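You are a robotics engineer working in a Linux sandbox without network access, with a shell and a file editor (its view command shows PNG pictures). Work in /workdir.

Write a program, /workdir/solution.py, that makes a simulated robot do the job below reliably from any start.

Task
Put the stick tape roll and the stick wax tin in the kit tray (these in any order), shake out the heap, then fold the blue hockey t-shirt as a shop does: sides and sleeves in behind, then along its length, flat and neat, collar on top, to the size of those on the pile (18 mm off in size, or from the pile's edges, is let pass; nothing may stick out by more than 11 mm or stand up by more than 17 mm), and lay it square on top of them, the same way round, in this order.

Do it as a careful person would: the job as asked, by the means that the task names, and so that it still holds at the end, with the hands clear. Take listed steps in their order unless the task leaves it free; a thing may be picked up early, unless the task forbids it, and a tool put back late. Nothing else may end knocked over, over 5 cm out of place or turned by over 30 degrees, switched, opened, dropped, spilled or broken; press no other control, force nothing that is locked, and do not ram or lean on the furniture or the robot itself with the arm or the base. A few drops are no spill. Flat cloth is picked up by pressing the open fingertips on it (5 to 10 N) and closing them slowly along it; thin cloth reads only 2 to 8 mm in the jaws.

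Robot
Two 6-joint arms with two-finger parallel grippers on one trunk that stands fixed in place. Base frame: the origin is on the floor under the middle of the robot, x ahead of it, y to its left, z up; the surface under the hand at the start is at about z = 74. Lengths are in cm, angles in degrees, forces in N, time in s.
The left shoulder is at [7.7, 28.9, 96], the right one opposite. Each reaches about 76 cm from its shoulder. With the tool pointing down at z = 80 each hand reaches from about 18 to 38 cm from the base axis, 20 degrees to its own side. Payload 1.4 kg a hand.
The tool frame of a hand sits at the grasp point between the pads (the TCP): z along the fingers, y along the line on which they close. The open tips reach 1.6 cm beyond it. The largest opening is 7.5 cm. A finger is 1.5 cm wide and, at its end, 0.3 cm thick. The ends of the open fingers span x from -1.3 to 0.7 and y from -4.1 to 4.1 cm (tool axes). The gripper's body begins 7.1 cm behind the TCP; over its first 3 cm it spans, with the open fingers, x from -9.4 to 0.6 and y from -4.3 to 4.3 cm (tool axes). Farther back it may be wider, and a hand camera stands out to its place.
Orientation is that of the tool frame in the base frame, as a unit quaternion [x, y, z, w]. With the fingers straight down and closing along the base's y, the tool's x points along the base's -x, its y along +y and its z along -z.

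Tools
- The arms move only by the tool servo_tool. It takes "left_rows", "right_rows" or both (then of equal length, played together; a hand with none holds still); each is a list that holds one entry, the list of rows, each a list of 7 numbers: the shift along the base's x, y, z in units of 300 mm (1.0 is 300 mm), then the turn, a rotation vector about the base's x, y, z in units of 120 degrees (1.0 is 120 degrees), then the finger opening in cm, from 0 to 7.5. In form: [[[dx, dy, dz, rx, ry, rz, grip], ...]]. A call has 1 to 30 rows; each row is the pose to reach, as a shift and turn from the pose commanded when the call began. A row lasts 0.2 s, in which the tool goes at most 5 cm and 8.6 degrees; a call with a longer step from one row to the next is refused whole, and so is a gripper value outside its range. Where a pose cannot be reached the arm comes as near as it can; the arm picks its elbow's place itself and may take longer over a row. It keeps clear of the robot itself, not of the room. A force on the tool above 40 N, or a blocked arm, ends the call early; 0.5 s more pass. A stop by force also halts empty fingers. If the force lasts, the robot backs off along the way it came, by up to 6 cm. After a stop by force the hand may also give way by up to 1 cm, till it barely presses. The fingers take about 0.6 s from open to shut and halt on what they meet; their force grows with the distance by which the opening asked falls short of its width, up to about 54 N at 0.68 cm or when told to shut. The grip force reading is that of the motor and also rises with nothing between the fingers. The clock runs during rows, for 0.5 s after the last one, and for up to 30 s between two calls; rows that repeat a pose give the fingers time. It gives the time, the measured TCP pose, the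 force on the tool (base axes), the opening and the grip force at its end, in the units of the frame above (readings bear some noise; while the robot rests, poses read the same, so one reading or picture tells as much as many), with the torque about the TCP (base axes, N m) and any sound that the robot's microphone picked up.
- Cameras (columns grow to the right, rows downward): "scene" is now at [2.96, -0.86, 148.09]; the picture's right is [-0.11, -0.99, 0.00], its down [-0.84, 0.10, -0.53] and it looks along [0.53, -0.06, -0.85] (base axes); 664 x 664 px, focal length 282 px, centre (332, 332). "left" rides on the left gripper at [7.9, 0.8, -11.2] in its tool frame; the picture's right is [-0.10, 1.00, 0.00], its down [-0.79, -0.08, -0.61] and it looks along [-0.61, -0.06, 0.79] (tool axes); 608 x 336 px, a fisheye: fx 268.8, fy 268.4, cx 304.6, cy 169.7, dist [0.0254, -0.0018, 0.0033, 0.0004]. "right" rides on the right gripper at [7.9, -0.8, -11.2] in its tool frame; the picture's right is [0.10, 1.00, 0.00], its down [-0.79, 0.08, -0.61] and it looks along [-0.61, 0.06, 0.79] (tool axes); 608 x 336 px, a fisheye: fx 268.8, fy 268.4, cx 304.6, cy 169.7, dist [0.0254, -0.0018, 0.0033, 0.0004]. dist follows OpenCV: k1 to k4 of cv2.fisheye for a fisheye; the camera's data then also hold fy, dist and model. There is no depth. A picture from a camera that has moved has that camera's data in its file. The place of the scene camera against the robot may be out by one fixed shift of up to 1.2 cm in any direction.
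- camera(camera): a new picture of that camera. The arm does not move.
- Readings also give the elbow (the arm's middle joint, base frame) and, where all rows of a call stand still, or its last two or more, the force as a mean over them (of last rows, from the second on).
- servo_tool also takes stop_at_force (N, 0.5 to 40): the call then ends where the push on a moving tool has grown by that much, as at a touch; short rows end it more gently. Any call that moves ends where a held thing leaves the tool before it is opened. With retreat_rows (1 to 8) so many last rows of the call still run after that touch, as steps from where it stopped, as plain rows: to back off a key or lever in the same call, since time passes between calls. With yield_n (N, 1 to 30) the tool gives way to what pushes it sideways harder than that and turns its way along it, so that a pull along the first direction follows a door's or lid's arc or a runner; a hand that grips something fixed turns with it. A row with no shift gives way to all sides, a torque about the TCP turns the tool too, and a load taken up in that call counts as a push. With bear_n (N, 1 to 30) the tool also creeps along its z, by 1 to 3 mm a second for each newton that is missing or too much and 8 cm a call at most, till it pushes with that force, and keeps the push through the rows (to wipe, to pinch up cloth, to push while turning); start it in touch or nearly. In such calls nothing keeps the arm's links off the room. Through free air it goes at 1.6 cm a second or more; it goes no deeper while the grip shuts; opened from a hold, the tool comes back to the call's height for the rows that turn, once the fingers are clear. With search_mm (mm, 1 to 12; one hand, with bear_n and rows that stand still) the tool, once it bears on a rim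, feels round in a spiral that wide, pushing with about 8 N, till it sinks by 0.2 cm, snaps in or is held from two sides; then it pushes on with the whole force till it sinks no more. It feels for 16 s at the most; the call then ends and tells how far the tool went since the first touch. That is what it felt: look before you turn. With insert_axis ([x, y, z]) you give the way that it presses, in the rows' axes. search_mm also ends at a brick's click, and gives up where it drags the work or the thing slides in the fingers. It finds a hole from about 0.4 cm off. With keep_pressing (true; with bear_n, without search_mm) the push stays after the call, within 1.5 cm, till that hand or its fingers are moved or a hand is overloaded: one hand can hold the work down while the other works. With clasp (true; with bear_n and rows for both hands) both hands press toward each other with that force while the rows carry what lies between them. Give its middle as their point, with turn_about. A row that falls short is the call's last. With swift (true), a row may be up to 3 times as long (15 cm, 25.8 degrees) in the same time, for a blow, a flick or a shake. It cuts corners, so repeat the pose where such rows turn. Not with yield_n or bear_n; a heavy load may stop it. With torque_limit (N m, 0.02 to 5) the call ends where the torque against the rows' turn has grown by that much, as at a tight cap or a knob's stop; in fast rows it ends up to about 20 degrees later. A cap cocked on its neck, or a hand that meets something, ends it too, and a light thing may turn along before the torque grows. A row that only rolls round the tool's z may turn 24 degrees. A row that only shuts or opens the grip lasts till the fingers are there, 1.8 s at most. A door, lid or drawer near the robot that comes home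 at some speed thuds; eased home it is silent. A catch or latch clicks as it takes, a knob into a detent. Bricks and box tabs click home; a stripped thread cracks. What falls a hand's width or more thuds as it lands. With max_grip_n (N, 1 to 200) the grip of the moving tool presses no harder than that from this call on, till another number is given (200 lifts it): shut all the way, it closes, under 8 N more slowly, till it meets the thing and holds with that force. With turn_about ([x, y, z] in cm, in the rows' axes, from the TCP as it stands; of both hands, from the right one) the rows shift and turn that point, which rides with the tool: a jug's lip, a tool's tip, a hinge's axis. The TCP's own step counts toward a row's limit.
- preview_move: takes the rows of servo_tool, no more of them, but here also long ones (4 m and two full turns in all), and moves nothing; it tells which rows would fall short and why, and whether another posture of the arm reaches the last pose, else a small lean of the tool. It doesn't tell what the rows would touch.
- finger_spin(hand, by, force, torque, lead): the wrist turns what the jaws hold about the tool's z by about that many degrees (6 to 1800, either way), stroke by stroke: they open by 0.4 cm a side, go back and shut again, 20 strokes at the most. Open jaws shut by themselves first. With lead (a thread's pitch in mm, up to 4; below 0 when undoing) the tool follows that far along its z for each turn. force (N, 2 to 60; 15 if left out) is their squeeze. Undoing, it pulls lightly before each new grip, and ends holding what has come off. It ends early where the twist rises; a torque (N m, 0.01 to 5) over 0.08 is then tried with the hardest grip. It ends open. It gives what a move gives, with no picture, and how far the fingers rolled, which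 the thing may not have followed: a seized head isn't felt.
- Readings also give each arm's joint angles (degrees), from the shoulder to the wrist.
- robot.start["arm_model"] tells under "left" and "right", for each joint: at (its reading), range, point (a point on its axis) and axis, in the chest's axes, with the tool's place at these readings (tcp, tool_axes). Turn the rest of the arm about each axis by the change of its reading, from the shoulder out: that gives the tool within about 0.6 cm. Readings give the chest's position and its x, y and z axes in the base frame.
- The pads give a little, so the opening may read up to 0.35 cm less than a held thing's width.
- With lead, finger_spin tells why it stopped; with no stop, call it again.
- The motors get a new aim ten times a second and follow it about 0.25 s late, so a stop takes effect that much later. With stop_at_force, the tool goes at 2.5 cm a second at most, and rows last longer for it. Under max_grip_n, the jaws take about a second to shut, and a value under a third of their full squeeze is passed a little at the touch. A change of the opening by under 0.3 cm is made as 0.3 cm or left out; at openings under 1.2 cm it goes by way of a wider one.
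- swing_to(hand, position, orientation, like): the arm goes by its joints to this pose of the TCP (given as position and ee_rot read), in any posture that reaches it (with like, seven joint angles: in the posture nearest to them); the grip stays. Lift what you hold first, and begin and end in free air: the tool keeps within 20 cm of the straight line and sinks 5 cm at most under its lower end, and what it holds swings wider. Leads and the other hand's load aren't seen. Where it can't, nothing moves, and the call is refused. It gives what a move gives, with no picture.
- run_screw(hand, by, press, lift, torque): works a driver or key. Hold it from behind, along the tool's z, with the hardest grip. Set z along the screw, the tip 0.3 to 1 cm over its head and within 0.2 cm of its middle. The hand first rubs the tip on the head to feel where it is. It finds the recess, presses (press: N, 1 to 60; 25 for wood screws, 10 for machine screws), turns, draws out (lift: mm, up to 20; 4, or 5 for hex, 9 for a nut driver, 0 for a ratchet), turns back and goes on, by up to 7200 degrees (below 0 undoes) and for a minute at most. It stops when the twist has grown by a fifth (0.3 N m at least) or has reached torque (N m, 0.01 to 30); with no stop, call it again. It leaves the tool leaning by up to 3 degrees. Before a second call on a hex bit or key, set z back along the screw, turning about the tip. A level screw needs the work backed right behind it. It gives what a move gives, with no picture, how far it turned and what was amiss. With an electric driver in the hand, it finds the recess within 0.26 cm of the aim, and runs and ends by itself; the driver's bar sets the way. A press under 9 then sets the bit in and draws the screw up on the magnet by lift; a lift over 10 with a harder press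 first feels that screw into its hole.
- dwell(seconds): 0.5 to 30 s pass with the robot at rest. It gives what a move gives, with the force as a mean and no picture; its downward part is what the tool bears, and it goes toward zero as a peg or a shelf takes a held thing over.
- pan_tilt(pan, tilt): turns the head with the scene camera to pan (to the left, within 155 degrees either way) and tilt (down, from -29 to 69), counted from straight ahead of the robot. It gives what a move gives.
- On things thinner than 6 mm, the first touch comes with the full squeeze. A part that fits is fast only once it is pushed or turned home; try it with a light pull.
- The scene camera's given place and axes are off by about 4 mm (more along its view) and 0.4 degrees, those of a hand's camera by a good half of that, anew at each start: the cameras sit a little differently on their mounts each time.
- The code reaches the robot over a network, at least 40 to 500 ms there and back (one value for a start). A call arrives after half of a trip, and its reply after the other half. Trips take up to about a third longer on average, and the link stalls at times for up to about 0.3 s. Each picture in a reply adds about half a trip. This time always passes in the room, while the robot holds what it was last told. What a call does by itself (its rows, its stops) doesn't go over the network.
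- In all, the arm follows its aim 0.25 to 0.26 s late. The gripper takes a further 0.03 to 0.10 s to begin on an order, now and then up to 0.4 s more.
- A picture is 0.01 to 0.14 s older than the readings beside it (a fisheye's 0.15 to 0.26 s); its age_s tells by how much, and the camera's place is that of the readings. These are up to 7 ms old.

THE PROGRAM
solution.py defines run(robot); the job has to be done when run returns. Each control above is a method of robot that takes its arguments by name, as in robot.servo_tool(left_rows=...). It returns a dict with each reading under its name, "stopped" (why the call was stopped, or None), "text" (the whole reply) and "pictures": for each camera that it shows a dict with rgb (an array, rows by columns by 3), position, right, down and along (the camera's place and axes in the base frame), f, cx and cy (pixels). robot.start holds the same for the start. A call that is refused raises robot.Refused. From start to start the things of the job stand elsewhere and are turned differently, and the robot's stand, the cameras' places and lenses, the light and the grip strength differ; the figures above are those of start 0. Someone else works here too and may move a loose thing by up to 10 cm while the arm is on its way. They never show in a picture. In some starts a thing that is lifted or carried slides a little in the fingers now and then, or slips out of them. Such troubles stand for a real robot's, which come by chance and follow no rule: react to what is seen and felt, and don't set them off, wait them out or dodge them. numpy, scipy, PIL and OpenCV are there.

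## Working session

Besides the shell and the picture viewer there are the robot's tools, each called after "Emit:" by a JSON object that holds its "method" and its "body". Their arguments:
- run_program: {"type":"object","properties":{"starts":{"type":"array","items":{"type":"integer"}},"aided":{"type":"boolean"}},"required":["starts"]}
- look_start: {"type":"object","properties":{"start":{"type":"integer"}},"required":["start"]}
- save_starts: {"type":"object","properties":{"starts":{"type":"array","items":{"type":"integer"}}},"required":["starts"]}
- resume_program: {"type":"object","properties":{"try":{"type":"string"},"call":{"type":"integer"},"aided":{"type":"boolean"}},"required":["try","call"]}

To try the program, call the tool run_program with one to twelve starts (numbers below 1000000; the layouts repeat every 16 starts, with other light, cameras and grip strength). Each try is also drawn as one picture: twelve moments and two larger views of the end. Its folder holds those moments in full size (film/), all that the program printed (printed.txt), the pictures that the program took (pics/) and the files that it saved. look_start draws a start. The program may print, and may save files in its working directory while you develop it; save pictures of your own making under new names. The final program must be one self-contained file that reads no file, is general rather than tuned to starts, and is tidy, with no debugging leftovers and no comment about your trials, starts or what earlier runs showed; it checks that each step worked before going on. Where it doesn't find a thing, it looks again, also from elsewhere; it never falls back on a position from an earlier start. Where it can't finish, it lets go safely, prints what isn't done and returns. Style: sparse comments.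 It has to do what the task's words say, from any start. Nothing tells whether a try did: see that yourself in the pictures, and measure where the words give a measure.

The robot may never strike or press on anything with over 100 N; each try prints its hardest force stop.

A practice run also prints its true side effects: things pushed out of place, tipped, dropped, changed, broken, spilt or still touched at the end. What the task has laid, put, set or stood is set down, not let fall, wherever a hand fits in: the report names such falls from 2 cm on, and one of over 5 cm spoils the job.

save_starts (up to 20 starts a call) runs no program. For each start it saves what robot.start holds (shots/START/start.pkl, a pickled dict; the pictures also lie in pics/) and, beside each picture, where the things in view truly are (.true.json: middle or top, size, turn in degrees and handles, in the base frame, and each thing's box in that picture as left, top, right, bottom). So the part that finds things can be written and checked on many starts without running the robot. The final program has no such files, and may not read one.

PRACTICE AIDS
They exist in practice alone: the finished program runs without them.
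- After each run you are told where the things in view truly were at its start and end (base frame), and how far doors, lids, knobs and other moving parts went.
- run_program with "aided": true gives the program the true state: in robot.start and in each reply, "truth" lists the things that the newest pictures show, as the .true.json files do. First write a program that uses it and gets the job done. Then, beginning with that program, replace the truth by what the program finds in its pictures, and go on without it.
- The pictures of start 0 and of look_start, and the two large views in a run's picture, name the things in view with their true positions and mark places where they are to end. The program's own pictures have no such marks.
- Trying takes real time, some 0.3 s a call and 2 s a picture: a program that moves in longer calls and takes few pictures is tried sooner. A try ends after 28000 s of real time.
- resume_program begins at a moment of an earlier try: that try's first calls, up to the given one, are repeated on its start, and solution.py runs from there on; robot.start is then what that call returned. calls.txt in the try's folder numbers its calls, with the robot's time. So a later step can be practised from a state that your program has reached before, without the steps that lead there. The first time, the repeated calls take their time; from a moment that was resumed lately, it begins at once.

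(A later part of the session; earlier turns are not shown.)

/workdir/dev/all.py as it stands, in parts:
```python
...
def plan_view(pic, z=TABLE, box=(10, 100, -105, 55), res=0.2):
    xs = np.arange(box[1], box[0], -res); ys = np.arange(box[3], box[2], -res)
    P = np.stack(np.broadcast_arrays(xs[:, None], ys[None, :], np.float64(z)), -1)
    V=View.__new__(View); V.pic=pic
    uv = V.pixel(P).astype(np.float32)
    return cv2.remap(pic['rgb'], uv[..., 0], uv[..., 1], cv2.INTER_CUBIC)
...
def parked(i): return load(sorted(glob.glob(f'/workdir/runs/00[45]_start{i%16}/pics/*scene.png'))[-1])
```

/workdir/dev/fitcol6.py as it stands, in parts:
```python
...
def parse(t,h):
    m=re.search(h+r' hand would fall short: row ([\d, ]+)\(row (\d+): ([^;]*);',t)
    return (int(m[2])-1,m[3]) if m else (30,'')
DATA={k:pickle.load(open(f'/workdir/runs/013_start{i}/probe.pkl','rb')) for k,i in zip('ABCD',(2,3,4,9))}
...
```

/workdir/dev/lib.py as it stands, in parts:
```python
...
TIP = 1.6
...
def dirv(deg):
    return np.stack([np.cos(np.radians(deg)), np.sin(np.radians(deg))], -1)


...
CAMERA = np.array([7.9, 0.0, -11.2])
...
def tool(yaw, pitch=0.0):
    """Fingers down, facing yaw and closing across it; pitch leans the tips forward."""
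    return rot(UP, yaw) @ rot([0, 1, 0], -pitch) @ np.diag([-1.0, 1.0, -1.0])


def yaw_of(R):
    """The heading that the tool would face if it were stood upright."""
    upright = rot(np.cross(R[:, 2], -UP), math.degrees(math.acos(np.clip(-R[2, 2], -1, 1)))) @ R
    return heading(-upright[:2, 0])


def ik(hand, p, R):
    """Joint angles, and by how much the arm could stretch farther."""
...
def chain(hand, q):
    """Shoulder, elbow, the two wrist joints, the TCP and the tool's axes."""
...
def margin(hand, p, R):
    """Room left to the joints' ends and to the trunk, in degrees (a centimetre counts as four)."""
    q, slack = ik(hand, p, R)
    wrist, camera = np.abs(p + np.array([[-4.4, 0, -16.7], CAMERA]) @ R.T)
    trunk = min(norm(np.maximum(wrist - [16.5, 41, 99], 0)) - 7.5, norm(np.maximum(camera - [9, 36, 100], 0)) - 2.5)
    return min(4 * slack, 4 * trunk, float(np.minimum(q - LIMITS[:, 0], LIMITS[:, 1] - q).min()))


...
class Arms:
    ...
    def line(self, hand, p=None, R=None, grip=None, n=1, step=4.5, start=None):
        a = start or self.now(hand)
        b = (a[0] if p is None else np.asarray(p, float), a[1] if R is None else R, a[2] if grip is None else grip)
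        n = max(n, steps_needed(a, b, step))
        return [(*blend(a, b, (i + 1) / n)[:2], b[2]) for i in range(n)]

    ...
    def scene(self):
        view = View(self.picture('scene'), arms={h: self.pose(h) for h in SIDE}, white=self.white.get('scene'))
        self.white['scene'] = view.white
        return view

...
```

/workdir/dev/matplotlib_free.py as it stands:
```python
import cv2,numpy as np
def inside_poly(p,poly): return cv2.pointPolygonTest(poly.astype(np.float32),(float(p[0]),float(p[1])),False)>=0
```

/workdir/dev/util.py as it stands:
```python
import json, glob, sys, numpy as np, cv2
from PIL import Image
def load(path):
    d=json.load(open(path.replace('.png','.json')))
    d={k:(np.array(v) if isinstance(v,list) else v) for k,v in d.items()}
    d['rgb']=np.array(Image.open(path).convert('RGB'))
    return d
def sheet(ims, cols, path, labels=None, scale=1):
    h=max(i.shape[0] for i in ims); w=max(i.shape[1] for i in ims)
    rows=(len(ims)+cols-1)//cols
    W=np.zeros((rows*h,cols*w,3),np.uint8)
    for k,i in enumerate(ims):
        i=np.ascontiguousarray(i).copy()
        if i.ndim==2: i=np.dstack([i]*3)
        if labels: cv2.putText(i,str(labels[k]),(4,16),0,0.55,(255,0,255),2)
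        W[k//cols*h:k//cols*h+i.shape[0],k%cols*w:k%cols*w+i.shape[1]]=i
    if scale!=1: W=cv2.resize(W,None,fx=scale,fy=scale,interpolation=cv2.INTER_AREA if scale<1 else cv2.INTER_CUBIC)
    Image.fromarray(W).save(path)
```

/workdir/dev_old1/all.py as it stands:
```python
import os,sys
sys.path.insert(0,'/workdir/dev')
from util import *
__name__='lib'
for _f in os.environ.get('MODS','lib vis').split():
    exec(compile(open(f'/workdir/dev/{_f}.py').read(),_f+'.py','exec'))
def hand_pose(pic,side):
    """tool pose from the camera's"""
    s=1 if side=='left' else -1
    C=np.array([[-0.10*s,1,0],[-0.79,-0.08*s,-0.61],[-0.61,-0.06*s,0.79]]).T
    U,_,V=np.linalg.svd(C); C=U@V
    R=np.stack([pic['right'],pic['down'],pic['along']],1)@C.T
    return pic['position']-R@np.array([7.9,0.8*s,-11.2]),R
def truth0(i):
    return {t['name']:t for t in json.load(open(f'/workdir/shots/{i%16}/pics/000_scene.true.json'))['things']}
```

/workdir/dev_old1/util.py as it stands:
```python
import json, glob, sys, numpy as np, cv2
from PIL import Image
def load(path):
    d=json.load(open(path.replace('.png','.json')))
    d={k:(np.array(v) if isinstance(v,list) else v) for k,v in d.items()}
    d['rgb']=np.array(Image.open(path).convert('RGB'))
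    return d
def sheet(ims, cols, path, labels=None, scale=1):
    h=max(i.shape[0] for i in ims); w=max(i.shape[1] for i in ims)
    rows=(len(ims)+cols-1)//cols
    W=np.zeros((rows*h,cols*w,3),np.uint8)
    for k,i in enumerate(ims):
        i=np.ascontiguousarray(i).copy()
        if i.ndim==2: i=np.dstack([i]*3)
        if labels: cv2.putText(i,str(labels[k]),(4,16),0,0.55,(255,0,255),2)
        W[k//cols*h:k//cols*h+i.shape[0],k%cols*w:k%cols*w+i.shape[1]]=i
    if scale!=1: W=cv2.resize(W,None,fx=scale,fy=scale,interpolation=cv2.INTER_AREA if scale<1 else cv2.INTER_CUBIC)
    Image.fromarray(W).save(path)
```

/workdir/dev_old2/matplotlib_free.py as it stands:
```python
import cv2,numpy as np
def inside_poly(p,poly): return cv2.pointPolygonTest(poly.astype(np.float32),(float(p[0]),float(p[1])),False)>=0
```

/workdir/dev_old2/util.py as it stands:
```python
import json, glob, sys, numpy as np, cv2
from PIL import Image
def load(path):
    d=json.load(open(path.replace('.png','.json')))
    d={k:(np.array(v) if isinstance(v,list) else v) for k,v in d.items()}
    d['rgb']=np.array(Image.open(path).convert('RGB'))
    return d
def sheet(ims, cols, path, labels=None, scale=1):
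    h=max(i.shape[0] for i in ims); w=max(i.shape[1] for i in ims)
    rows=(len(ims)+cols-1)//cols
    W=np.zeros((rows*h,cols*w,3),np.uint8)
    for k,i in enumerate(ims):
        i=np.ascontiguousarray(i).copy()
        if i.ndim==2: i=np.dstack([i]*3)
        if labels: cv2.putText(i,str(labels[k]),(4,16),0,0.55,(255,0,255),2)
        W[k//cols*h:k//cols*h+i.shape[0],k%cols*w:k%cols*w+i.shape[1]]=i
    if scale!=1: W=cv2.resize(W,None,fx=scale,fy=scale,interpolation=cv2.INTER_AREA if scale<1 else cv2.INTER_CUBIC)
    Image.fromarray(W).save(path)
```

View /workdir/v/b.png

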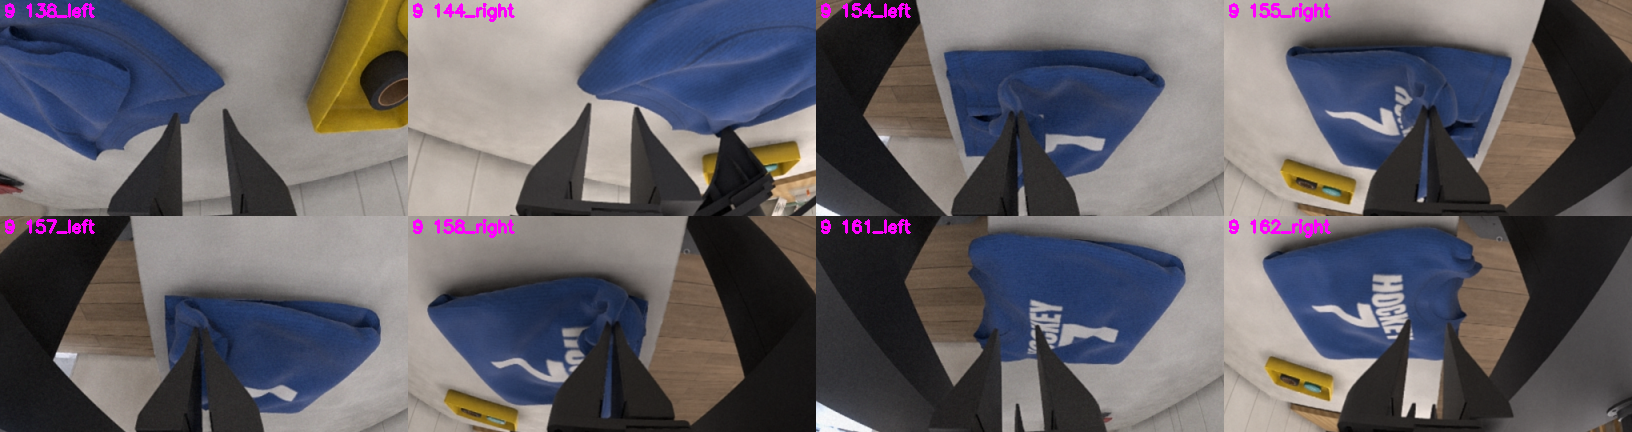

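```bash
cd /workdir; for d in runs/01[2-4]_start* runs/020_start*; do echo $d $(grep "^closed" $d/log.txt | awk '{for(i=1;i<=NF;i++) if($i=="w") printf "%s:%s ", substr($4,1,1), $(i+1)}'); done; grep -h -B3 "^closed" runs/020_start9/log.txt runs/020_start11/log.txt runs/020_start15/log.txt| grep "outline left\|^closed.*left" | cut -c1-150; cat dev/mock.py
```

```text
runs/012_start1 l:0.36 r:0.19
runs/012_start11 l:0.0 r:0.23
runs/012_start12 l:0.23 r:0.3
runs/012_start2 l:0.0 r:0.33
runs/013_start2
runs/013_start3
runs/013_start4
runs/013_start9
runs/014_start1 l:0.17 r:0.2 l:0.19 r:0.26 l:0.36 r:0.27 r:0.44
runs/014_start11 l:0.14 r:0.23 l:0.0 l:0.0 l:0.0
runs/014_start12 r:0.15 l:0.23 r:0.15 l:0.19 r:0.27 l:0.3 r:0.27 r:0.15
runs/014_start2 l:0.17 r:0.25 l:0.0 l:0.15 r:0.25 l:0.3 r:0.35 r:0.23
runs/020_start11 l:0.16 r:0.23 l:0.09 r:0.38 l:0.31 r:0.38 r:0.0 r:0.63
runs/020_start12 r:0.11 l:0.42 r:0.15 l:0.0 l:0.0 l:0.0
runs/020_start15 l:0.18 r:0.44 l:0.16 r:0.44 l:0.32 r:0.23 r:0.0 r:0.48
runs/020_start9 r:0.22 l:0.26 r:0.31 l:0.0 l:0.19 r:0.24 l:0.27 r:0.32 r:0.48
  outline left at [26.4 -5.2] was [ 0.2 -0.8] now [ 0.3 -1. ] misfit 0.07 pitch 0.0 yaw 20.75
closed   t=80.2 real=234 left tip [26.7 -6.4 74.3] cmd [26.7 -6.4 74.3] F [-1.0, 2.1, 8.2] w 0.26 gf 9.4 
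  outline left at [ 26.6 -19.1] was [ 0.3 -0.9] now [ 0.7 -1.5] misfit 0.09 pitch 18.0 yaw -56.25
closed   t=130.0 real=520 left tip [ 27.4 -20.8  74.7] cmd [ 27.4 -20.8  74.7] F [-0.9, 2.9, 6.7] w 0.0 gf 38.7 
closed   t=141.8 real=595 left tip [ 27.9 -20.4  74.7] cmd [ 27.8 -20.4  74.7] F [1.8, -1.8, 9.2] w 0.19 gf 51.6 
  outline left at [56.9  9. ] was [ 0.7 -0.7] now [-0.2 -0.5] misfit 0.12 pitch 24.0 yaw -25.47
closed   t=187.6 real=892 left tip [57.3  8.  74.3] cmd [57.3  8.  74.3] F [0.2, -0.8, 9.7] w 0.27 gf 50.7 
  outline left at [27.4 -4.5] was [-0.7  0.8] now [-0.8  0.3] misfit 0.13 pitch 0.0 yaw 23.0
closed   t=71.4 real=142 left tip [26.8 -4.7 74.4] cmd [26.8 -4.6 74.4] F [1.0, -0.4, 8.2] w 0.16 gf 56.3 
closed   t=121.5 real=441 left tip [ 25.  -17.2  75.2] cmd [ 25.2 -17.1  75.2] F [3.0, -3.2, 4.2] w 0.09 gf 0.1 
  outline left at [57.4  4.1] was [-0.6  0.5] now [-0.8  1.3] misfit 0.09 pitch 24.0 yaw -37.9
closed   t=182.9 real=728 left tip [57.1  4.8 74.4] cmd [57.1  4.8 74.4] F [-5.3, 2.0, 7.0] w 0.31 gf 55.5 
  outline left at [ 21.1 -15.5] was [ 0.9 -0.5] now [ 0.4 -0.4] misfit 0.09 pitch -6.0 yaw 23.0
closed   t=76.5 real=136 left tip [ 21.9 -16.6  74.6] cmd [ 21.9 -16.6  74.6] F [2.0, -0.8, 6.6] w 0.18 gf 56.8 
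  outline left at [ 26.8 -23.7] was [ 0.7 -0.5] now [ 1.2 -1. ] misfit 0.09 pitch 29.0 yaw -75.0
closed   t=123.0 real=428 left tip [ 28.2 -24.8  74.9] cmd [ 28.2 -24.8  74.9] F [-1.1, 1.7, 7.5] w 0.16 gf 56.7 
  outline left at [53.7 -0.3] was [ 0.9 -0.6] now [0.6 0.3] misfit 0.19 pitch 29.0 yaw -34.71
closed   t=176.2 real=921 left tip [55.1 -0.9 74.5] cmd [55.1 -0.9 74.5] F [-4.6, 2.8, 6.6] w 0.32 gf 42.2 
"""Rough stand-in: one-layer PBD cloth without self contact, drawn into synthetic pictures."""
exec(open('/workdir/dev/all.py').read().replace("__name__='lib'","_main=__name__; __name__='lib'"))
import pickle, runpy, shutil
from matplotlib_free import inside_poly
class Refused(Exception): pass
H=2.0
def mesh():
    rim=through([*SHIRT,SHIRT[0]],0.1); idx={}; P=[]; tris=[]; quads=[]
    def pt(i,j):
        if (i,j) not in idx:
            p=np.array([i*H,j*H*1.014])
            if not inside_poly(p,SHIRT): p=rim[norm(rim-p).argmin()]
            idx[i,j]=len(P); P.append(p)
        return idx[i,j]
    for i in range(26):
        for j in range(-15,15):
            if inside_poly(np.array([(i+.5)*H,(j+.5)*H*1.014]),SHIRT):
                q=[pt(i,j),pt(i+1,j),pt(i+1,j+1),pt(i,j+1)]; quads.append(q); tris+=[q[:3],[q[0],q[2],q[3]]]
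    E={}
    for q in quads:
        for k in range(4): E[tuple(sorted((q[k],q[(k+1)%4])))]=(1,0.6)
        E[tuple(sorted((q[0],q[2])))]=(0.6,0.1); E[tuple(sorted((q[1],q[3])))]=(0.6,0.1)
    for (i,j),k in idx.items():
        for o in ((i+2,j),(i,j+2)):
            if o in idx and ((i+o[0])//2,(j+o[1])//2) in idx: E[k,idx[o]]=(0.5,0.002)
    P=np.array(P); cols=[]
    for (a,b),k in E.items():
        for used,l in cols:
            if a not in used and b not in used: break
        else: used,l=set(),[]; cols.append((used,l))
        used|={a,b}; l.append((a,b,norm(P[a]-P[b]),*k))
    return P,np.array(tris),[(c[:,0].astype(int),c[:,1].astype(int),c[:,2],c[:,3]/2,c[:,4]/2) for c in (np.array(l) for _,l in cols)]
UV,TRI,COLS=mesh()
tc=UV[TRI].mean(1); PRINT=((abs(tc[:,0]-37.5)<1.6)&(abs(tc[:,1])<6))|((abs(tc[:,0]-32)<4)&(abs(tc[:,1])<1.5))
MARK=[norm(UV-p).argmin() for p in ((0,-18.25),(0,18.25),(38.6,27.4),(38.6,-27.4),(48.4,0))]
class Mock:
    Refused=Refused
    def __init__(s,i):
        s.rng=np.random.default_rng(i); s.start=pickle.load(open(f'/workdir/shots/{i%16}/start.pkl','rb')); s.t=0; s.n=0
        s.st={h:[np.array(s.start[h+'_position']),Rot.from_quat(s.start[h+'_ee_rot']).as_matrix(),7.5] for h in SIDE}
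        s.cam=parked(i); V=View(s.cam,arms=PARK); s.E=find_edge(V)-1; s.pile=find_pile(V); s.tray=find_tray(V,s.E)
        m=V.cloth(0.4); F,r=fit_shirt(m); s.hold={}; s.force={h:0 for h in SIDE}
        s.shift=np.r_[s.rng.normal(0,0.6,2),0]
        s.X=F(*UV.T,0.2); s.V=0*s.X; s.order=np.zeros(len(UV)); s.awake=0
        if r>1:
            c=GRID[m].mean(0); X=np.c_[UV-[25,0],0*UV[:,0]]@Rot.random(random_state=i).as_matrix().T
            s.X=X*0.0+xyz(c,TABLE+30)+X; k=s.rng.integers(len(UV)); s.hold['x']=([k],np.zeros((1,3)))
            for z in [*[135]*8,*np.linspace(135,76,25)]: s.awake=2; s.step({'x':xyz(c+s.rng.normal(0,1.2,2),z)})
            del s.hold['x']; s.awake=4
            for _ in range(4): s.step({})
    def step(s,tips):
        if s.hold: s.awake=3
        if s.awake<=0: return
        s.awake-=1; N=50; dt=0.2/N; X,V=s.X,s.V
        goals=[(np.array(ix),X[ix].copy(),tips[h]+off) for h,(ix,off) in s.hold.items()]
        w=np.ones(len(X))
        for ix,_,_ in goals: w[ix]=0
        W=[(w[a]/np.maximum(w[a]+w[b],1)*2,w[b]/np.maximum(w[a]+w[b],1)*2) for a,b,*_ in COLS]
        for k in range(N):
            V[:,2]-=500*dt; X0=X; X=X+V*dt
            for ix,a,b in goals: X[ix]=a+(b-a)*(k+1)/N
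            for (a,b,L,ks,kc),(wa,wb) in zip(COLS,W):
                d=X[b]-X[a]; n=np.sqrt((d*d).sum(1))+1e-9; e=1-L/n; e*=np.where(e>0,ks,kc)
                X[a]+=d*(e*wa)[:,None]; X[b]-=d*(e*wb)[:,None]
            l=np.abs(s.pile.local(X)); g=TABLE+0.2+PILE_TOP*np.clip(np.minimum(PILE[0]/2+1-l[:,0],PILE[1]/2+1-l[:,1])/1.0,0,1)
            pen=np.where((X[:,0]>s.E)&(X0[:,2]>TABLE-0.5),g-X[:,2],0).clip(0)*w
            X[:,2]+=pen; d=X[:,:2]-X0[:,:2]; X[:,:2]-=d*np.minimum(1,0.45*np.minimum(pen,0.05)/(norm(d)+1e-9))[:,None]
            side=(X[:,0]>s.E)&(X0[:,2]<=TABLE-0.5)&(X[:,2]<TABLE)&(X[:,2]>TABLE-4); X[side,0]=s.E
            X[:,2]=X[:,2].clip(0); V=(X-X0)/dt*0.97; V[:,2]=np.where(pen>0.05,0,V[:,2])
        s.X,s.V=X,V; up=X[:,2]>g+1.2; s.order[up]=s.t+X[up,2]*0.01
    def rep(s,stopped=None):
        X=s.X.round(1); r={'stopped':stopped,'clock':s.t,'pictures':{},'text':'','truth':[dict(name='blue',own_corners=X[MARK[:4]].tolist(),neck=X[MARK[4]].tolist(),top_z=X[:,2].max())]}
        for h,(p,R,g) in s.st.items():
            r[h+'_position']=p.round(2).tolist(); r[h+'_ee_rot']=Rot.from_matrix(R).as_quat().tolist(); r[h+'_width']=g if g>0 else 0.3*(h in s.hold); r[h+'_ft_force']=[0,0,s.force[h]]; r[h+'_grasp_force']=50 if g==0 else 0
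        return r
    def servo_tool(s,**k):
        hs=[h for h in SIDE if h+'_rows' in k]; n=len(k[hs[0]+'_rows'][0]); assert 1<=n<=30; m=3 if k.get('swift') else 1
        base={h:list(s.st[h]) for h in hs}
        for h in hs:
            s.force[h]=k.get('bear_n',0)
            if k.get('bear_n',0)>1:
                p,R,_=base[h]; tip=p+TIP*R[:,2]; z=TABLE+0.3+PILE_TOP*(distance_to_box(s.pile,PILE,tip)<=0); s.st[h][0]=base[h][0]=p+(-UP*(tip[2]-z) if 'insert_axis' in k else R[:,2]*(tip[2]-z)/-R[2,2])
        for j in range(n):
            for h in hs:
                r=k[h+'_rows'][0][j]; p0,R0,_=base[h]; pp,RR,g=s.st[h]
                p=p0+np.array(r[:3])*30; R=Rot.from_rotvec(np.radians(np.array(r[3:6])*120)).as_matrix()@R0
                assert norm(p-pp)<=5*m and np.degrees(norm(turn_between(RR,R)))<=8.6*m
                q=ik(h,p,R)[0]; dq=np.abs(q-ik(h,pp,RR)[0]).max()
                if margin(h,p,R)<-1 or dq>35*m: print(f'  t={s.t:.0f} {h} row {j}/{n} margin {margin(h,p,R):.1f} p',p,'q',q.round(),'dq',round(dq))
                cam=p+R@CAMERA
                if cam[0]>s.E and cam[2]<TABLE+2.5+3.5*(distance_to_box(s.tray,TRAY,cam)<2)+4*(distance_to_box(s.pile,PILE,cam)<2): print(f'  t={s.t:.0f} {h} camera low',cam)
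                s.st[h]=[p,R,r[6]]; tip=pp+TIP*RR[:,2]
                if r[6]==0 and g>0:
                    d=(s.X-tip)@RR; ix=np.where((abs(d[:,0])<1.3)&(abs(d[:,1])<2.0)&(abs(s.X[:,2]-tip[2])<3))[0]
                    if len(ix): s.hold[h]=(ix,(s.X[ix]-tip)*[0.6,0.6,0])
                elif r[6]>0 and 'bear_n' in k and norm((p-pp)[:2])>0.2 and h not in s.hold:
                    ix=np.arange(len(s.X)) if len(hs)==1 else np.where(norm((s.X-tip)[:,:2])<6)[0]; s.hold[h]=(ix,s.X[ix]-tip)
                elif r[6]>0 and 'bear_n' not in k: s.hold.pop(h,None)
            gap=gap_between(*[s.st[h] for h in SIDE])
            if gap<1: print(f'  t={s.t:.0f} arms gap {gap:.1f}',*[s.st[h][0] for h in SIDE])
            s.t+=0.2; s.step({h:p+TIP*R[:,2] for h,(p,R,g) in s.st.items()})
            if 'stop_at_force' in k and len(s.hold)==2:
                a,b=(s.hold[h][0] for h in SIDE)
                if norm(s.X[a].mean(0)-s.X[b].mean(0))>1.04*norm(UV[a][:,None]-UV[b]).min()+1: return s.rep('force')
        for _ in range(3): s.t+=0.2; s.step({h:p+TIP*R[:,2] for h,(p,R,g) in s.st.items()})
        return s.rep()
    def dwell(s,seconds): s.t+=seconds; return s.rep()
    def pan_tilt(s,**k): return s.rep()
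    def camera(s,camera):
        if camera=='scene': pic=dict(s.cam); true=dict(pic,position=pic['position']+s.shift)
        else:
            p,R,g=s.st[camera]; pic=dict(s.start['pictures'][camera]); p0,R0=hand_pose(pic,camera)
            pic.update({k:R@R0.T@pic[k] for k in ('right','down','along')},position=p+R@R0.T@(pic['position']-p0)); true=pic
        V=View.__new__(View); V.pic=true; img=np.full(pic['rgb'].shape,(70,55,45),np.uint8)
        def poly(P,c,step=None):
            P=through([*P,P[0]],step) if step else P
            cv2.fillPoly(img,[np.round(V.pixel(P)*8).astype(np.int32)],c,cv2.LINE_8,3)
        poly(np.array([(s.E,70,74),(110,70,74),(110,-120,74),(s.E,-120,74.)]),(200,200,196),2)
        for F,size,hs,c in ((s.tray,TRAY,(0,3.5),(220,190,30)),(s.pile,PILE,(0,2),(110,110,115)),(s.pile,PILE,(2.5,3.8),(160,35,35))): img[V.covered(box_corners(F,size,hs))]=c
        for a,size in ((4,(3,12)),(-2,(9,3))): img[V.covered(box_corners(Frame(s.pile(a,0),s.pile.yaw),size,(4.1,4.1)))]=230
        T=s.X[TRI]; nrm=np.cross(T[:,1]-T[:,0],T[:,2]-T[:,0]); front=(nrm*(true['position']-T[:,0])).sum(1)<0; o=s.order[TRI].mean(1)
        rank=o.argsort().argsort()/len(o); px=np.round(V.pixel(T)*8).astype(np.int32)
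        for i in np.argsort(o+1e3*np.maximum(T[:,:,2].mean(1)-80,0)):
            if T[i,0,2]>TABLE-0.5 or T[i,0,0]<s.E: cv2.fillConvexPoly(img,px[i],(225,225,225) if front[i] and PRINT[i] else tuple(int(c*(0.85+0.25*front[i]+0.1*rank[i])) for c in (60,100,170)),cv2.LINE_8,3)
        img[V.behind_arms({h:s.st[h][:2] for h in SIDE}) if camera=='scene' else grown(V.behind_fingers(*s.st[camera])&(V.covered(np.array([p+R@v for v in ((-15,-9,2),(-15,9,2),(2,-9,2),(2,9,2),(-9,-9,-9),(-9,9,-9))]))),-3)]=60
        pic['rgb']=img; s.n+=1; f=f'pics/{s.n:03d}_{camera}'
        Image.fromarray(img).save(f+'.png'); json.dump({k:(v.tolist() if isinstance(v,np.ndarray) else v) for k,v in pic.items() if k!='rgb'},open(f+'.json','w'))
        r=s.rep(); r['pictures']={camera:pic}; return r
if _main=='__main__':
    for i in map(int,sys.argv[1:]):
        d=f'/workdir/runs/mock_start{i}'; shutil.rmtree(d,True); os.makedirs(d+'/pics'); os.chdir(d)
        g=runpy.run_path('/workdir/solution.py'); G=g['run'].__globals__; m=Mock(i)
        def things(A): A.tray=find_tray(A.scene(),A.edge); return []
        G['stow_both']=things; t=time.time(); g['run'](m); print('start',i,'time',round(m.t),'real',round(time.time()-t))
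```

```bash
cd /workdir; grep -B3 -A6 "robot's body" runs/020_start11/log.txt | head -24 | cut -c1-190; grep -B3 -A8 "robot's body" runs/020_start9/log.txt | head -22 | cut -c1-190; grep -n "body" runs/020_start11/calls.txt | head -3 | cut -c1-400; sed -n 78,86p runs/020_start11/calls.txt | cut -c1-300; grep -n "preview_move" -B3 -A12 dev/probe*.py | head -90
```

```text
FIT 1 [26.4 -0.9] -7.0 0.6476071
   first [ 8.6 11.1 10.7 10.6  9.8  9.4  8.6  8.5  8.3  7.8  8.8  9.7 10.3 10.9 11.2  7.3] {'left': np.float64(8.399999999999984), 'right': np.float64(10.249999999999986)}
  outline left at [ 25.9 -17.7] was [-0.7  0.6] now [-0.6  0.4] misfit 0.11 pitch 6.0 yaw -22.0
   ! None [('left hand out of reach, approached as far as the arm can', "row 3 (row 3: the arm would meet the robot's body; short by 0.5 cm and 0.0 degrees)")]
   ! None [('left hand out of reach, approached as far as the arm can', "row 1 (row 1: the arm would meet the robot's body; short by 0.0 cm and 0.0 degrees)")]
   ! None [('left hand out of reach, approached as far as the arm can', "row 1 (row 1: the arm would meet the robot's body; short by 0.0 cm and 0.0 degrees)")]
touch    t=109.6 real=379 left tip [ 25.2 -17.2  75.2] cmd [ 25.2 -17.2  75.2] F [-1.3, 3.6, 3.5] w 2.54 gf 0.1 
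    off aim [0.1 0.  0.4]
   ! None [('left hand out of reach, approached as far as the arm can', "row 1 (row 1: the arm would meet the robot's body; short by 0.0 cm and 0.0 degrees)")]
closed   t=121.5 real=441 left tip [ 25.  -17.2  75.2] cmd [ 25.2 -17.1  75.2] F [3.0, -3.2, 4.2] w 0.09 gf 0.1 
  outline right at [ 56.6 -27.9] was [-0.2  0.1] now [-0.7  0.2] misfit 0.09 pitch 12.0 yaw -35.0
touch    t=129.5 real=465 right tip [ 56.2 -27.7  74.2] cmd [ 56.2 -27.7  74.2] F [-4.6, 0.4, 7.0] w 2.5 gf 0.1 
    off aim [ 0.6 -0.2 -0.7]
closed   t=136.4 real=508 right tip [ 56.3 -27.7  74.1] cmd [ 56.3 -27.7  74.1] F [-0.8, -0.8, 7.0] w 0.38 gf 8.3 
  PTS held t=139 hR(25.4,-12.1,74.6) hL(29.1,4.5,75.2) sL(65.5,-3.5,76.4) sR(62.1,-10.5,77.7) nk(72.5,-5.7,74.2) top 78.4
--
  PTS tow t=250 hR(34.2,-5.2,74.6) hL(37.5,-14.4,74.8) sL(30.0,-12.7,75.3) sR(27.3,-7.8,74.8) nk(38.0,-12.1,76.8) top 79.7
tow      t=250.4 real=1172 right tip [ 21.  -23.2  75.4] cmd [ 21.  -23.2  75.4] F [0.9, 0.3, -1.0] w 0.38 gf 56.0 
TOW 32 guess [ 0.7 -6.5] 29.38 seen [ 0.7 -6.5] 29.38 cover 0.0
   ! None [('right hand out of reach, approached as far as the arm can', "row 5 (row 5: the arm would meet the robot's body; short by 0.5 cm and 2.0 degrees)")]
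  PTS tow t=254 hR(33.8,-5.9,74.6) hL(34.8,-15.6,74.8) sL(27.9,-12.2,75.3) sR(26.4,-6.9,74.8) nk(35.9,-13.5,76.8) top 79.7
tow      t=253.9 real=1194 right tip [ 18.  -21.   75.8] cmd [ 18.  -21.   75.8] F [-0.1, -0.6, 0.0] w 0.38 gf 56.4 
TOW 15 guess [-13.5 -18.4] -13.34 seen [-13.5 -18.4] -13.34 cover 0.0
   ! None [('right hand out of reach, approached as far as the arm can', "row 2 (row 2: the arm would meet the robot's body; short by 0.8 cm and 9.0 degrees)")]
touch    t=122.5 real=473 left tip [ 27.  -20.4  74.7] cmd [ 27.  -20.5  74.7] F [-2.7, 4.5, 8.4] w 2.53 gf 0.0 
    off aim [ 0.1 -0.4  0. ]
closed   t=130.0 real=520 left tip [ 27.4 -20.8  74.7] cmd [ 27.4 -20.8  74.7] F [-0.9, 2.9, 6.7] w 0.0 gf 38.7 
   ! None [('left hand out of reach, approached as far as the arm can', "row 3 (row 3: the arm would meet the robot's body; short by 0.3 cm and 5.0 degrees)")]
  outline left at [ 26.9 -18.6] was [ 0.6 -1.4] now [ 1.2 -0.5] misfit 0.14 pitch 18.0 yaw -26.25
   ! None [('left hand out of reach, approached as far as the arm can', "row 1 (row 1: the arm would meet the robot's body; short by 1.0 cm and 7.0 degrees)")]
touch    t=134.6 real=552 left tip [ 27.7 -20.3  74.7] cmd [ 27.7 -20.3  74.7] F [-2.7, 5.1, 6.5] w 3.2 gf 0.0 
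    off aim [ 0.1 -1.5 -0.4]
closed   t=141.8 real=595 left tip [ 27.9 -20.4  74.7] cmd [ 27.8 -20.4  74.7] F [1.8, -1.8, 9.2] w 0.19 gf 51.6 
  outline right at [ 57.2 -26.1] was [-0.3 -1. ] now [-0.6 -0.8] misfit 0.08 pitch 12.0 yaw -29.25
touch    t=148.9 real=675 right tip [ 56.8 -26.8  74. ] cmd [ 56.8 -26.9  74. ] F [-3.6, 0.3, 8.9] w 2.5 gf 0.0 
    off aim [ 0.5 -0.1 -0.3]
closed   t=151.7 real=704 right tip [ 57.1 -26.8  74. ] cmd [ 57.  -26.9  74. ] F [-2.8, 0.0, 8.0] w 0.24 gf 50.8 
  PTS held t=154 hR(27.3,-7.3,76.1) hL(26.5,1.2,76.0) sL(63.0,1.1,76.2) sR(62.8,-5.3,76.5) nk(70.8,-3.1,74.2) top 77.7
--
  PTS tow t=240 hR(36.4,-11.7,75.0) hL(36.6,-15.8,74.8) sL(31.7,-16.6,74.9) sR(28.0,-14.0,76.2) nk(40.6,-9.3,74.2) top 79.1
tow      t=240.3 real=1257 right tip [ 20.7 -22.4  75.3] cmd [ 20.7 -22.4  75.3] F [0.4, -0.4, -1.4] w 0.42 gf 51.2 
TOW 32 guess [-13.9   3.5] 45.33 seen [-13.9   3.5] 45.33 cover 0.0
   ! None [('right hand out of reach, approached as far as the arm can', "row 6 (row 6: the arm would meet the robot's body; short by 0.5 cm and 3.0 degrees)")]
  PTS tow t=243 hR(33.9,-12.4,75.0) hL(33.2,-16.4,74.9) sL(28.3,-16.0,74.9) sR(25.2,-12.7,76.2) nk(38.5,-10.9,74.2) top 78.5
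tow      t=243.0 real=1279 right tip [ 17.5 -20.2  75.6] cmd [ 17.5 -20.2  75.6] F [-0.1, 0.4, 0.4] w 0.42 gf 51.3 
TOW 15 guess [-13.8 -19.5] -141.36 seen [-13.8 -19.5] -141.36 cover 0.0
78 115.3 s servo_tool
79 121.5 s servo_tool
80 123.0 s servo_tool
81 126.2 s servo_tool
82 126.4 s camera
83 127.9 s servo_tool
84 129.5 s servo_tool
85 136.4 s servo_tool
86 139.3 s servo_tool
dev/probe.py-35-            poses = {'left': [tip_pose('left', np.array([x, y, z]), tool(radial('left', (x, y)) + d), 4) for y in np.linspace(20, -30, 30)]}
dev/probe.py-36-            if margin('left', *poses['left'][0]) < 2: continue
dev/probe.py-37-        try:
dev/probe.py:38:            r = robot.preview_move(**{h + '_rows': rows(h, p) for h, p in poses.items()})
dev/probe.py-39-            out.append((poses, r['text']))
dev/probe.py-40-        except Exception as e:
dev/probe.py-41-            out.append((poses, 'ERR ' + str(e)))
dev/probe.py-42-    pickle.dump((out, A.cmd), open('probe.pkl', 'wb'))
--
dev/probe_old.py-29-                continue
dev/probe_old.py-30-        n += 1
dev/probe_old.py-31-        try:
dev/probe_old.py:32:            r = robot.preview_move(**{h + '_rows': rows(h, p) for h, p in poses.items()})
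dev/probe_old.py-33-            out.append((poses, r['text']))
dev/probe_old.py-34-        except Exception as e:
dev/probe_old.py-35-            out.append((poses, 'ERR ' + str(e)))
dev/probe_old.py-36-    pickle.dump(out, open('probe.pkl', 'wb'))
```

```bash
cd /workdir; cat dev/probe.py dev/probe2.py; ls runs/*/probe.pkl; cat dev/fitcol6.py; python3 - <<'E'
import pickle,glob
f=sorted(glob.glob('/workdir/runs/*/probe.pkl'))[-1]
o=pickle.load(open(f,'rb')); o=o[0] if isinstance(o,tuple) else o
print(f,len(o)); print(o[3][1][:900])
E
```

```text
import pickle, os
def run(robot):
    A = Arms(robot)
    A.park(angle=85)
    robot.pan_tilt(pan=HEAD[0], tilt=HEAD[1])
    rng = np.random.default_rng(START)
    U = rng.uniform
    out = []
    def rows(h, poses):
        p0, R0 = A.cmd[h]
        return [[[*map(float, (p - p0) / 30), *map(float, np.degrees(turn_between(R0, R)) / 120), 2.6] for p, R in poses]]
    def at(tip, R): return (np.array(tip) - TIP * R[:, 2], R)
    kind = {2: 'A', 3: 'B', 4: 'C', 9: 'D'}[START]
    if kind in 'BC': A.travel({h: (np.array([36, 22 * s, 96.0]), tool(-10 * s)) for h, s in SIDE.items()})
    if kind in 'AD': A.travel({'left': (np.array([36, 22, 96.0]), tool(-10))})
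    t0 = time.time()
    while time.time() - t0 < 170 and len(out) < 420:
        if kind in 'AB':
            x, z = U(21, 35), rng.choice([74.5, U(76, 90)])
            R = tool(U(-70, 30), rng.choice([0, U(-18, 35)]))
            poses = {'left': [at((x, y, z), R) for y in np.linspace(10, -28, 30)]}
            if kind == 'B':
                tip = np.array([U(50, 64), U(-28, 10), rng.choice([74.5, U(76, 90)])])
                R = tool(radial('right', tip) + U(-50, 40))
                poses['right'] = [tip_pose('right', tip, R, 4)] * 30
                if margin('right', *poses['right'][0]) < 3: continue
            if margin('left', *poses['left'][3]) < 0: continue
        elif kind == 'C':
            c = np.array([U(28, 62), U(-22, 5), rng.choice([75, U(76, 100)])]); yaw = U(-35, 10); f = U(0, 90)
            poses = {h: [tip_pose(h, c + xyz(s * g * dirv(yaw + 90), 0), tool(yaw - s * f), 4) for g in np.linspace(18, 4, 30)] for h, s in SIDE.items()}
            if min(margin(h, *q) for h in SIDE for q in poses[h][::5]) < 2: continue
        else:
            x, z, d = U(22, 50), U(85, 135), U(-50, 50)
            poses = {'left': [tip_pose('left', np.array([x, y, z]), tool(radial('left', (x, y)) + d), 4) for y in np.linspace(20, -30, 30)]}
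            if margin('left', *poses['left'][0]) < 2: continue
        try:
            r = robot.preview_move(**{h + '_rows': rows(h, p) for h, p in poses.items()})
            out.append((poses, r['text']))
        except Exception as e:
            out.append((poses, 'ERR ' + str(e)))
    pickle.dump((out, A.cmd), open('probe.pkl', 'wb'))


def run(robot):
    A = Arms(robot)
    A.park(angle=85)
    robot.pan_tilt(pan=HEAD[0], tilt=HEAD[1])
    view = A.scene(); P = find_pile(view); T = find_tray(view, find_edge(view))
    for t in A.truth:
        if 'red' in t['name']:
            log('RED', Frame(t['middle'], P.yaw).local(P.o), P.yaw, {k: v for k, v in t.items() if k != 'name'})
        if 'grey' in t['name']:
            log('GREY', Frame(t['middle'], P.yaw).local(P.o), {k: v for k, v in t.items() if k != 'name'})
        if t['name'] == 'kit tray':
            log('TRAY', T.o - t['middle'][:2])
OPT = {}
runs/010_start2/probe.pkl
runs/010_start3/probe.pkl
runs/010_start4/probe.pkl
runs/013_start2/probe.pkl
runs/013_start3/probe.pkl
runs/013_start4/probe.pkl
runs/013_start9/probe.pkl
exec(open('/workdir/dev/all.py').read())
import pickle,re,collections
def parse(t,h):
    m=re.search(h+r' hand would fall short: row ([\d, ]+)\(row (\d+): ([^;]*);',t)
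    return (int(m[2])-1,m[3]) if m else (30,'')
DATA={k:pickle.load(open(f'/workdir/runs/013_start{i}/probe.pkl','rb')) for k,i in zip('ABCD',(2,3,4,9))}
if len(sys.argv)>1:
  for k,(out,cmd) in DATA.items():
    print(k,len(out),collections.Counter((h,parse(t,h)[1],parse(t,h)[0]==0) for p,t in out for h in p))
  rows=[]
  for p,t in DATA['A'][0]:
    k,why=parse(t,'left'); P=p['left']
    km=next((i for i in range(30) if margin('left',*P[i])<0),30)
    pp,R=P[min(k,29)]; tip=pp+TIP*R[:,2]; J=chain('left',ik('left',pp,R)[0])[0]
    rows.append((why[-12:],k,km,tip,round(yaw_of(R)),round(math.degrees(math.asin(R[:2,2]@dirv(yaw_of(R))))),ik('left',pp,R)[0].round(),J[1],J[2]))
  for r in sorted([r for r in rows if 'body' in r[0] and r[1]>0],key=lambda r:r[3][0])[::3]: print(*r)
/workdir/runs/013_start9/probe.pkl 325
every row is in reach
```

```bash
cd /workdir; cat > /tmp/t2.py <<'E'
import sys; sys.argv=sys.argv[:1]
exec(open('/workdir/dev/fitcol6.py').read())
rows=[]
for p,t in DATA['A'][0]:
    k,why=parse(t,'left'); P=p['left']
    km=next((i for i in range(30) if margin('left',*P[i])<0),30)
    pp,R=P[min(k,29)]; tip=pp+TIP*R[:,2]; q=ik('left',pp,R)[0]; J=chain('left',q)[0]
    if 'body' in why and k>0 and tip[2]<79: rows.append((k,km,round(margin('left',pp,R)),tip,round(yaw_of(R)),round(math.degrees(math.asin(R[:2,2]@dirv(yaw_of(R))))),'cam',pp+R@CAMERA,'wr',J[3],'j4',J[2],'el',J[1]))
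for r in sorted(rows,key=lambda r:-r[2])[:24]: print(*r)
print(len(rows))
for tip,yaw,pitch in (((25.2,-17.2,75.2),-22,6),((27.7,-20.3,74.7),-26,18),((27.7,-20.3,77.5),-26,18),((27.4,-20.8,74.7),-56,18),((21.9,-16.6,74.6),23,-6),((27.3,-24.2,75),-75,29)):
    R=tool(yaw,pitch); pp=np.array(tip)-TIP*R[:,2]; q=ik('left',pp,R)[0]; J=chain('left',q)[0]
    print(tip,yaw,pitch,round(margin('left',pp,R)),'cam',pp+R@CAMERA,'wr',J[3],'j4',J[2],'el',J[1],q)
E
python3 /tmp/t2.py
```

```text
1 23 12 [24.   8.7 74.5] -9 4 cam [15.2 10.1 86.7] wr [26.9  8.2 93.1] j4 [ 26.6   8.5 100.4] el [ 15.4  20.2 119.7]
2 21 7 [31.3  7.4 74.5] 27 33 cam [19.2  1.1 80.9] wr [25.7  4.5 92.2] j4 [25.2  5.2 99.5] el [ 15.3  18.  118.9]
2 21 1 [22.1  7.4 74.5] -62 0 cam [18.4 14.4 87.3] wr [24.1  3.5 92.8] j4 [ 24.1   3.5 100.2] el [ 14.6  17.5 118.9]
3 21 1 [21.7  6.1 77.3] -56 0 cam [17.3 12.6 90.1] wr [24.2  2.4 95.6] j4 [ 24.2   2.4 103. ] el [ 13.7  18.3 119.5]
1 23 0 [21.1  8.7 74.5] -13 4 cam [12.5 10.7 86.7] wr [24.1  8.  93.1] j4 [ 23.8   8.3 100.4] el [ 13.9  20.4 120.2]
5
(25.2, -17.2, 75.2) -22 6 5 cam [ 16.7 -13.8  87.1] wr [ 27.5 -18.1  93.9] j4 [ 27.3 -17.6 101.2] el [ 17.    5.3 104.2] [-65.9  72.   38.6  65.1  94.2 -43.8]
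(27.7, -20.3, 74.7) -26 18 6 cam [ 17.4 -15.3  84.4] wr [ 26.4 -19.7  93.5] j4 [ 25.7 -18.1 100.6] el [ 16.3   5.  104.4] [-67.7  71.4  41.1  53.9 101.9 -40.3]
(27.7, -20.3, 77.5) -26 18 5 cam [ 17.4 -15.3  87.2] wr [ 26.4 -19.7  96.3] j4 [ 25.7 -18.1 103.4] el [ 16.2   5.2 105.1] [-67.7  69.8  37.8  58.7 101.9 -40.3]
(27.4, -20.8, 74.7) -56 18 8 cam [ 21.  -11.3  84.4] wr [ 26.6 -19.6  93.5] j4 [ 25.7 -17.5 100.5] el [ 16.2   5.3 105.3] [-67.5  69.3  45.5  47.5  93.5 -10.9]
(21.9, -16.6, 74.6) 23 -6 15 cam [ 15.9 -19.1  88.2] wr [ 27.7 -14.1  92.3] j4 [ 27.7 -14.2  99.7] el [ 17.2   7.2 108.1] [-63.8  62.7  60.6  57.1  84.  -86.8]
(27.3, -24.2, 75) -75 29 8 cam [ 23.9 -11.5  82.4] wr [ 26.  -19.3  93.1] j4 [ 24.7 -16.1  99.6] el [ 15.7   6.1 107.5] [-67.9  64.2  57.9  29.1  86.6   6.2]
```

```bash
cd /workdir; cat > /tmp/t3.py <<'E'
exec(open('/workdir/dev/all.py').read())
ims=[];labs=[]
for i in (0,5,6,8,10,13,14,15):
    im=plan_view(parked(i),box=(10,100,-90,70),res=0.42).copy()
    for y in (-40,-20,0,20,40): cv2.line(im,(int((70-y)/0.42),0),(int((70-y)/0.42),300),(0,200,0),1)
    for x in (30,50,70): cv2.line(im,(0,int((100-x)/0.42)),(500,int((100-x)/0.42)),(0,200,0),1)
    ims.append(im); labs.append(i)
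sheet(ims,4,'/workdir/v/a.png',labs)
E
python3 /tmp/t3.py
```

```text
(no output)
```

View /workdir/v/a.png

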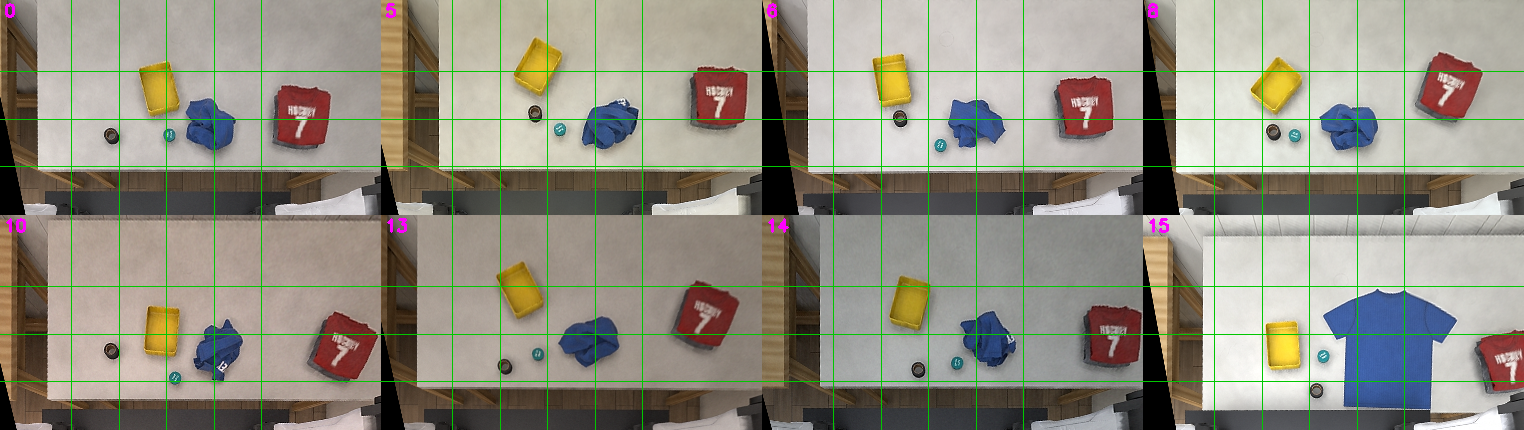

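```bash
cd /workdir; python3 - <<'E'
import glob,os
for k in (12,15,11): print(k,[f.split('/')[-1][:3] for f in sorted(glob.glob(f'runs/020_start{k}/pics/*scene.png'))])
E
FLOW=1 ONLY=scene RES=0.26 BOX="(12,82,-48,22)" python3 dev/show.py 6 runs/020_start12/pics/0{80,82,94}_scene.png runs/020_start12/pics/117_scene.png $(ls runs/020_start15/pics/*scene.png | tail -15 | head -10) $(ls runs/020_start11/pics/*scene.png | tail -16 | head -10)
```

```text
12 ['000', '003', '005', '006', '007', '008', '020', '027', '028', '029', '030', '042', '049', '050', '051', '052', '063', '080', '082', '094', '117']
15 ['000', '003', '005', '006', '007', '008', '020', '027', '028', '029', '030', '042', '049', '050', '051', '052', '069', '071', '083', '099', '110', '118', '132', '140', '146', '164', '166', '168', '173', '177']
11 ['000', '003', '005', '006', '007', '008', '020', '027', '028', '029', '030', '042', '049', '050', '051', '052', '069', '071', '083', '103', '114', '123', '137', '145', '151', '167', '169', '174', '176', '180', '182']
```

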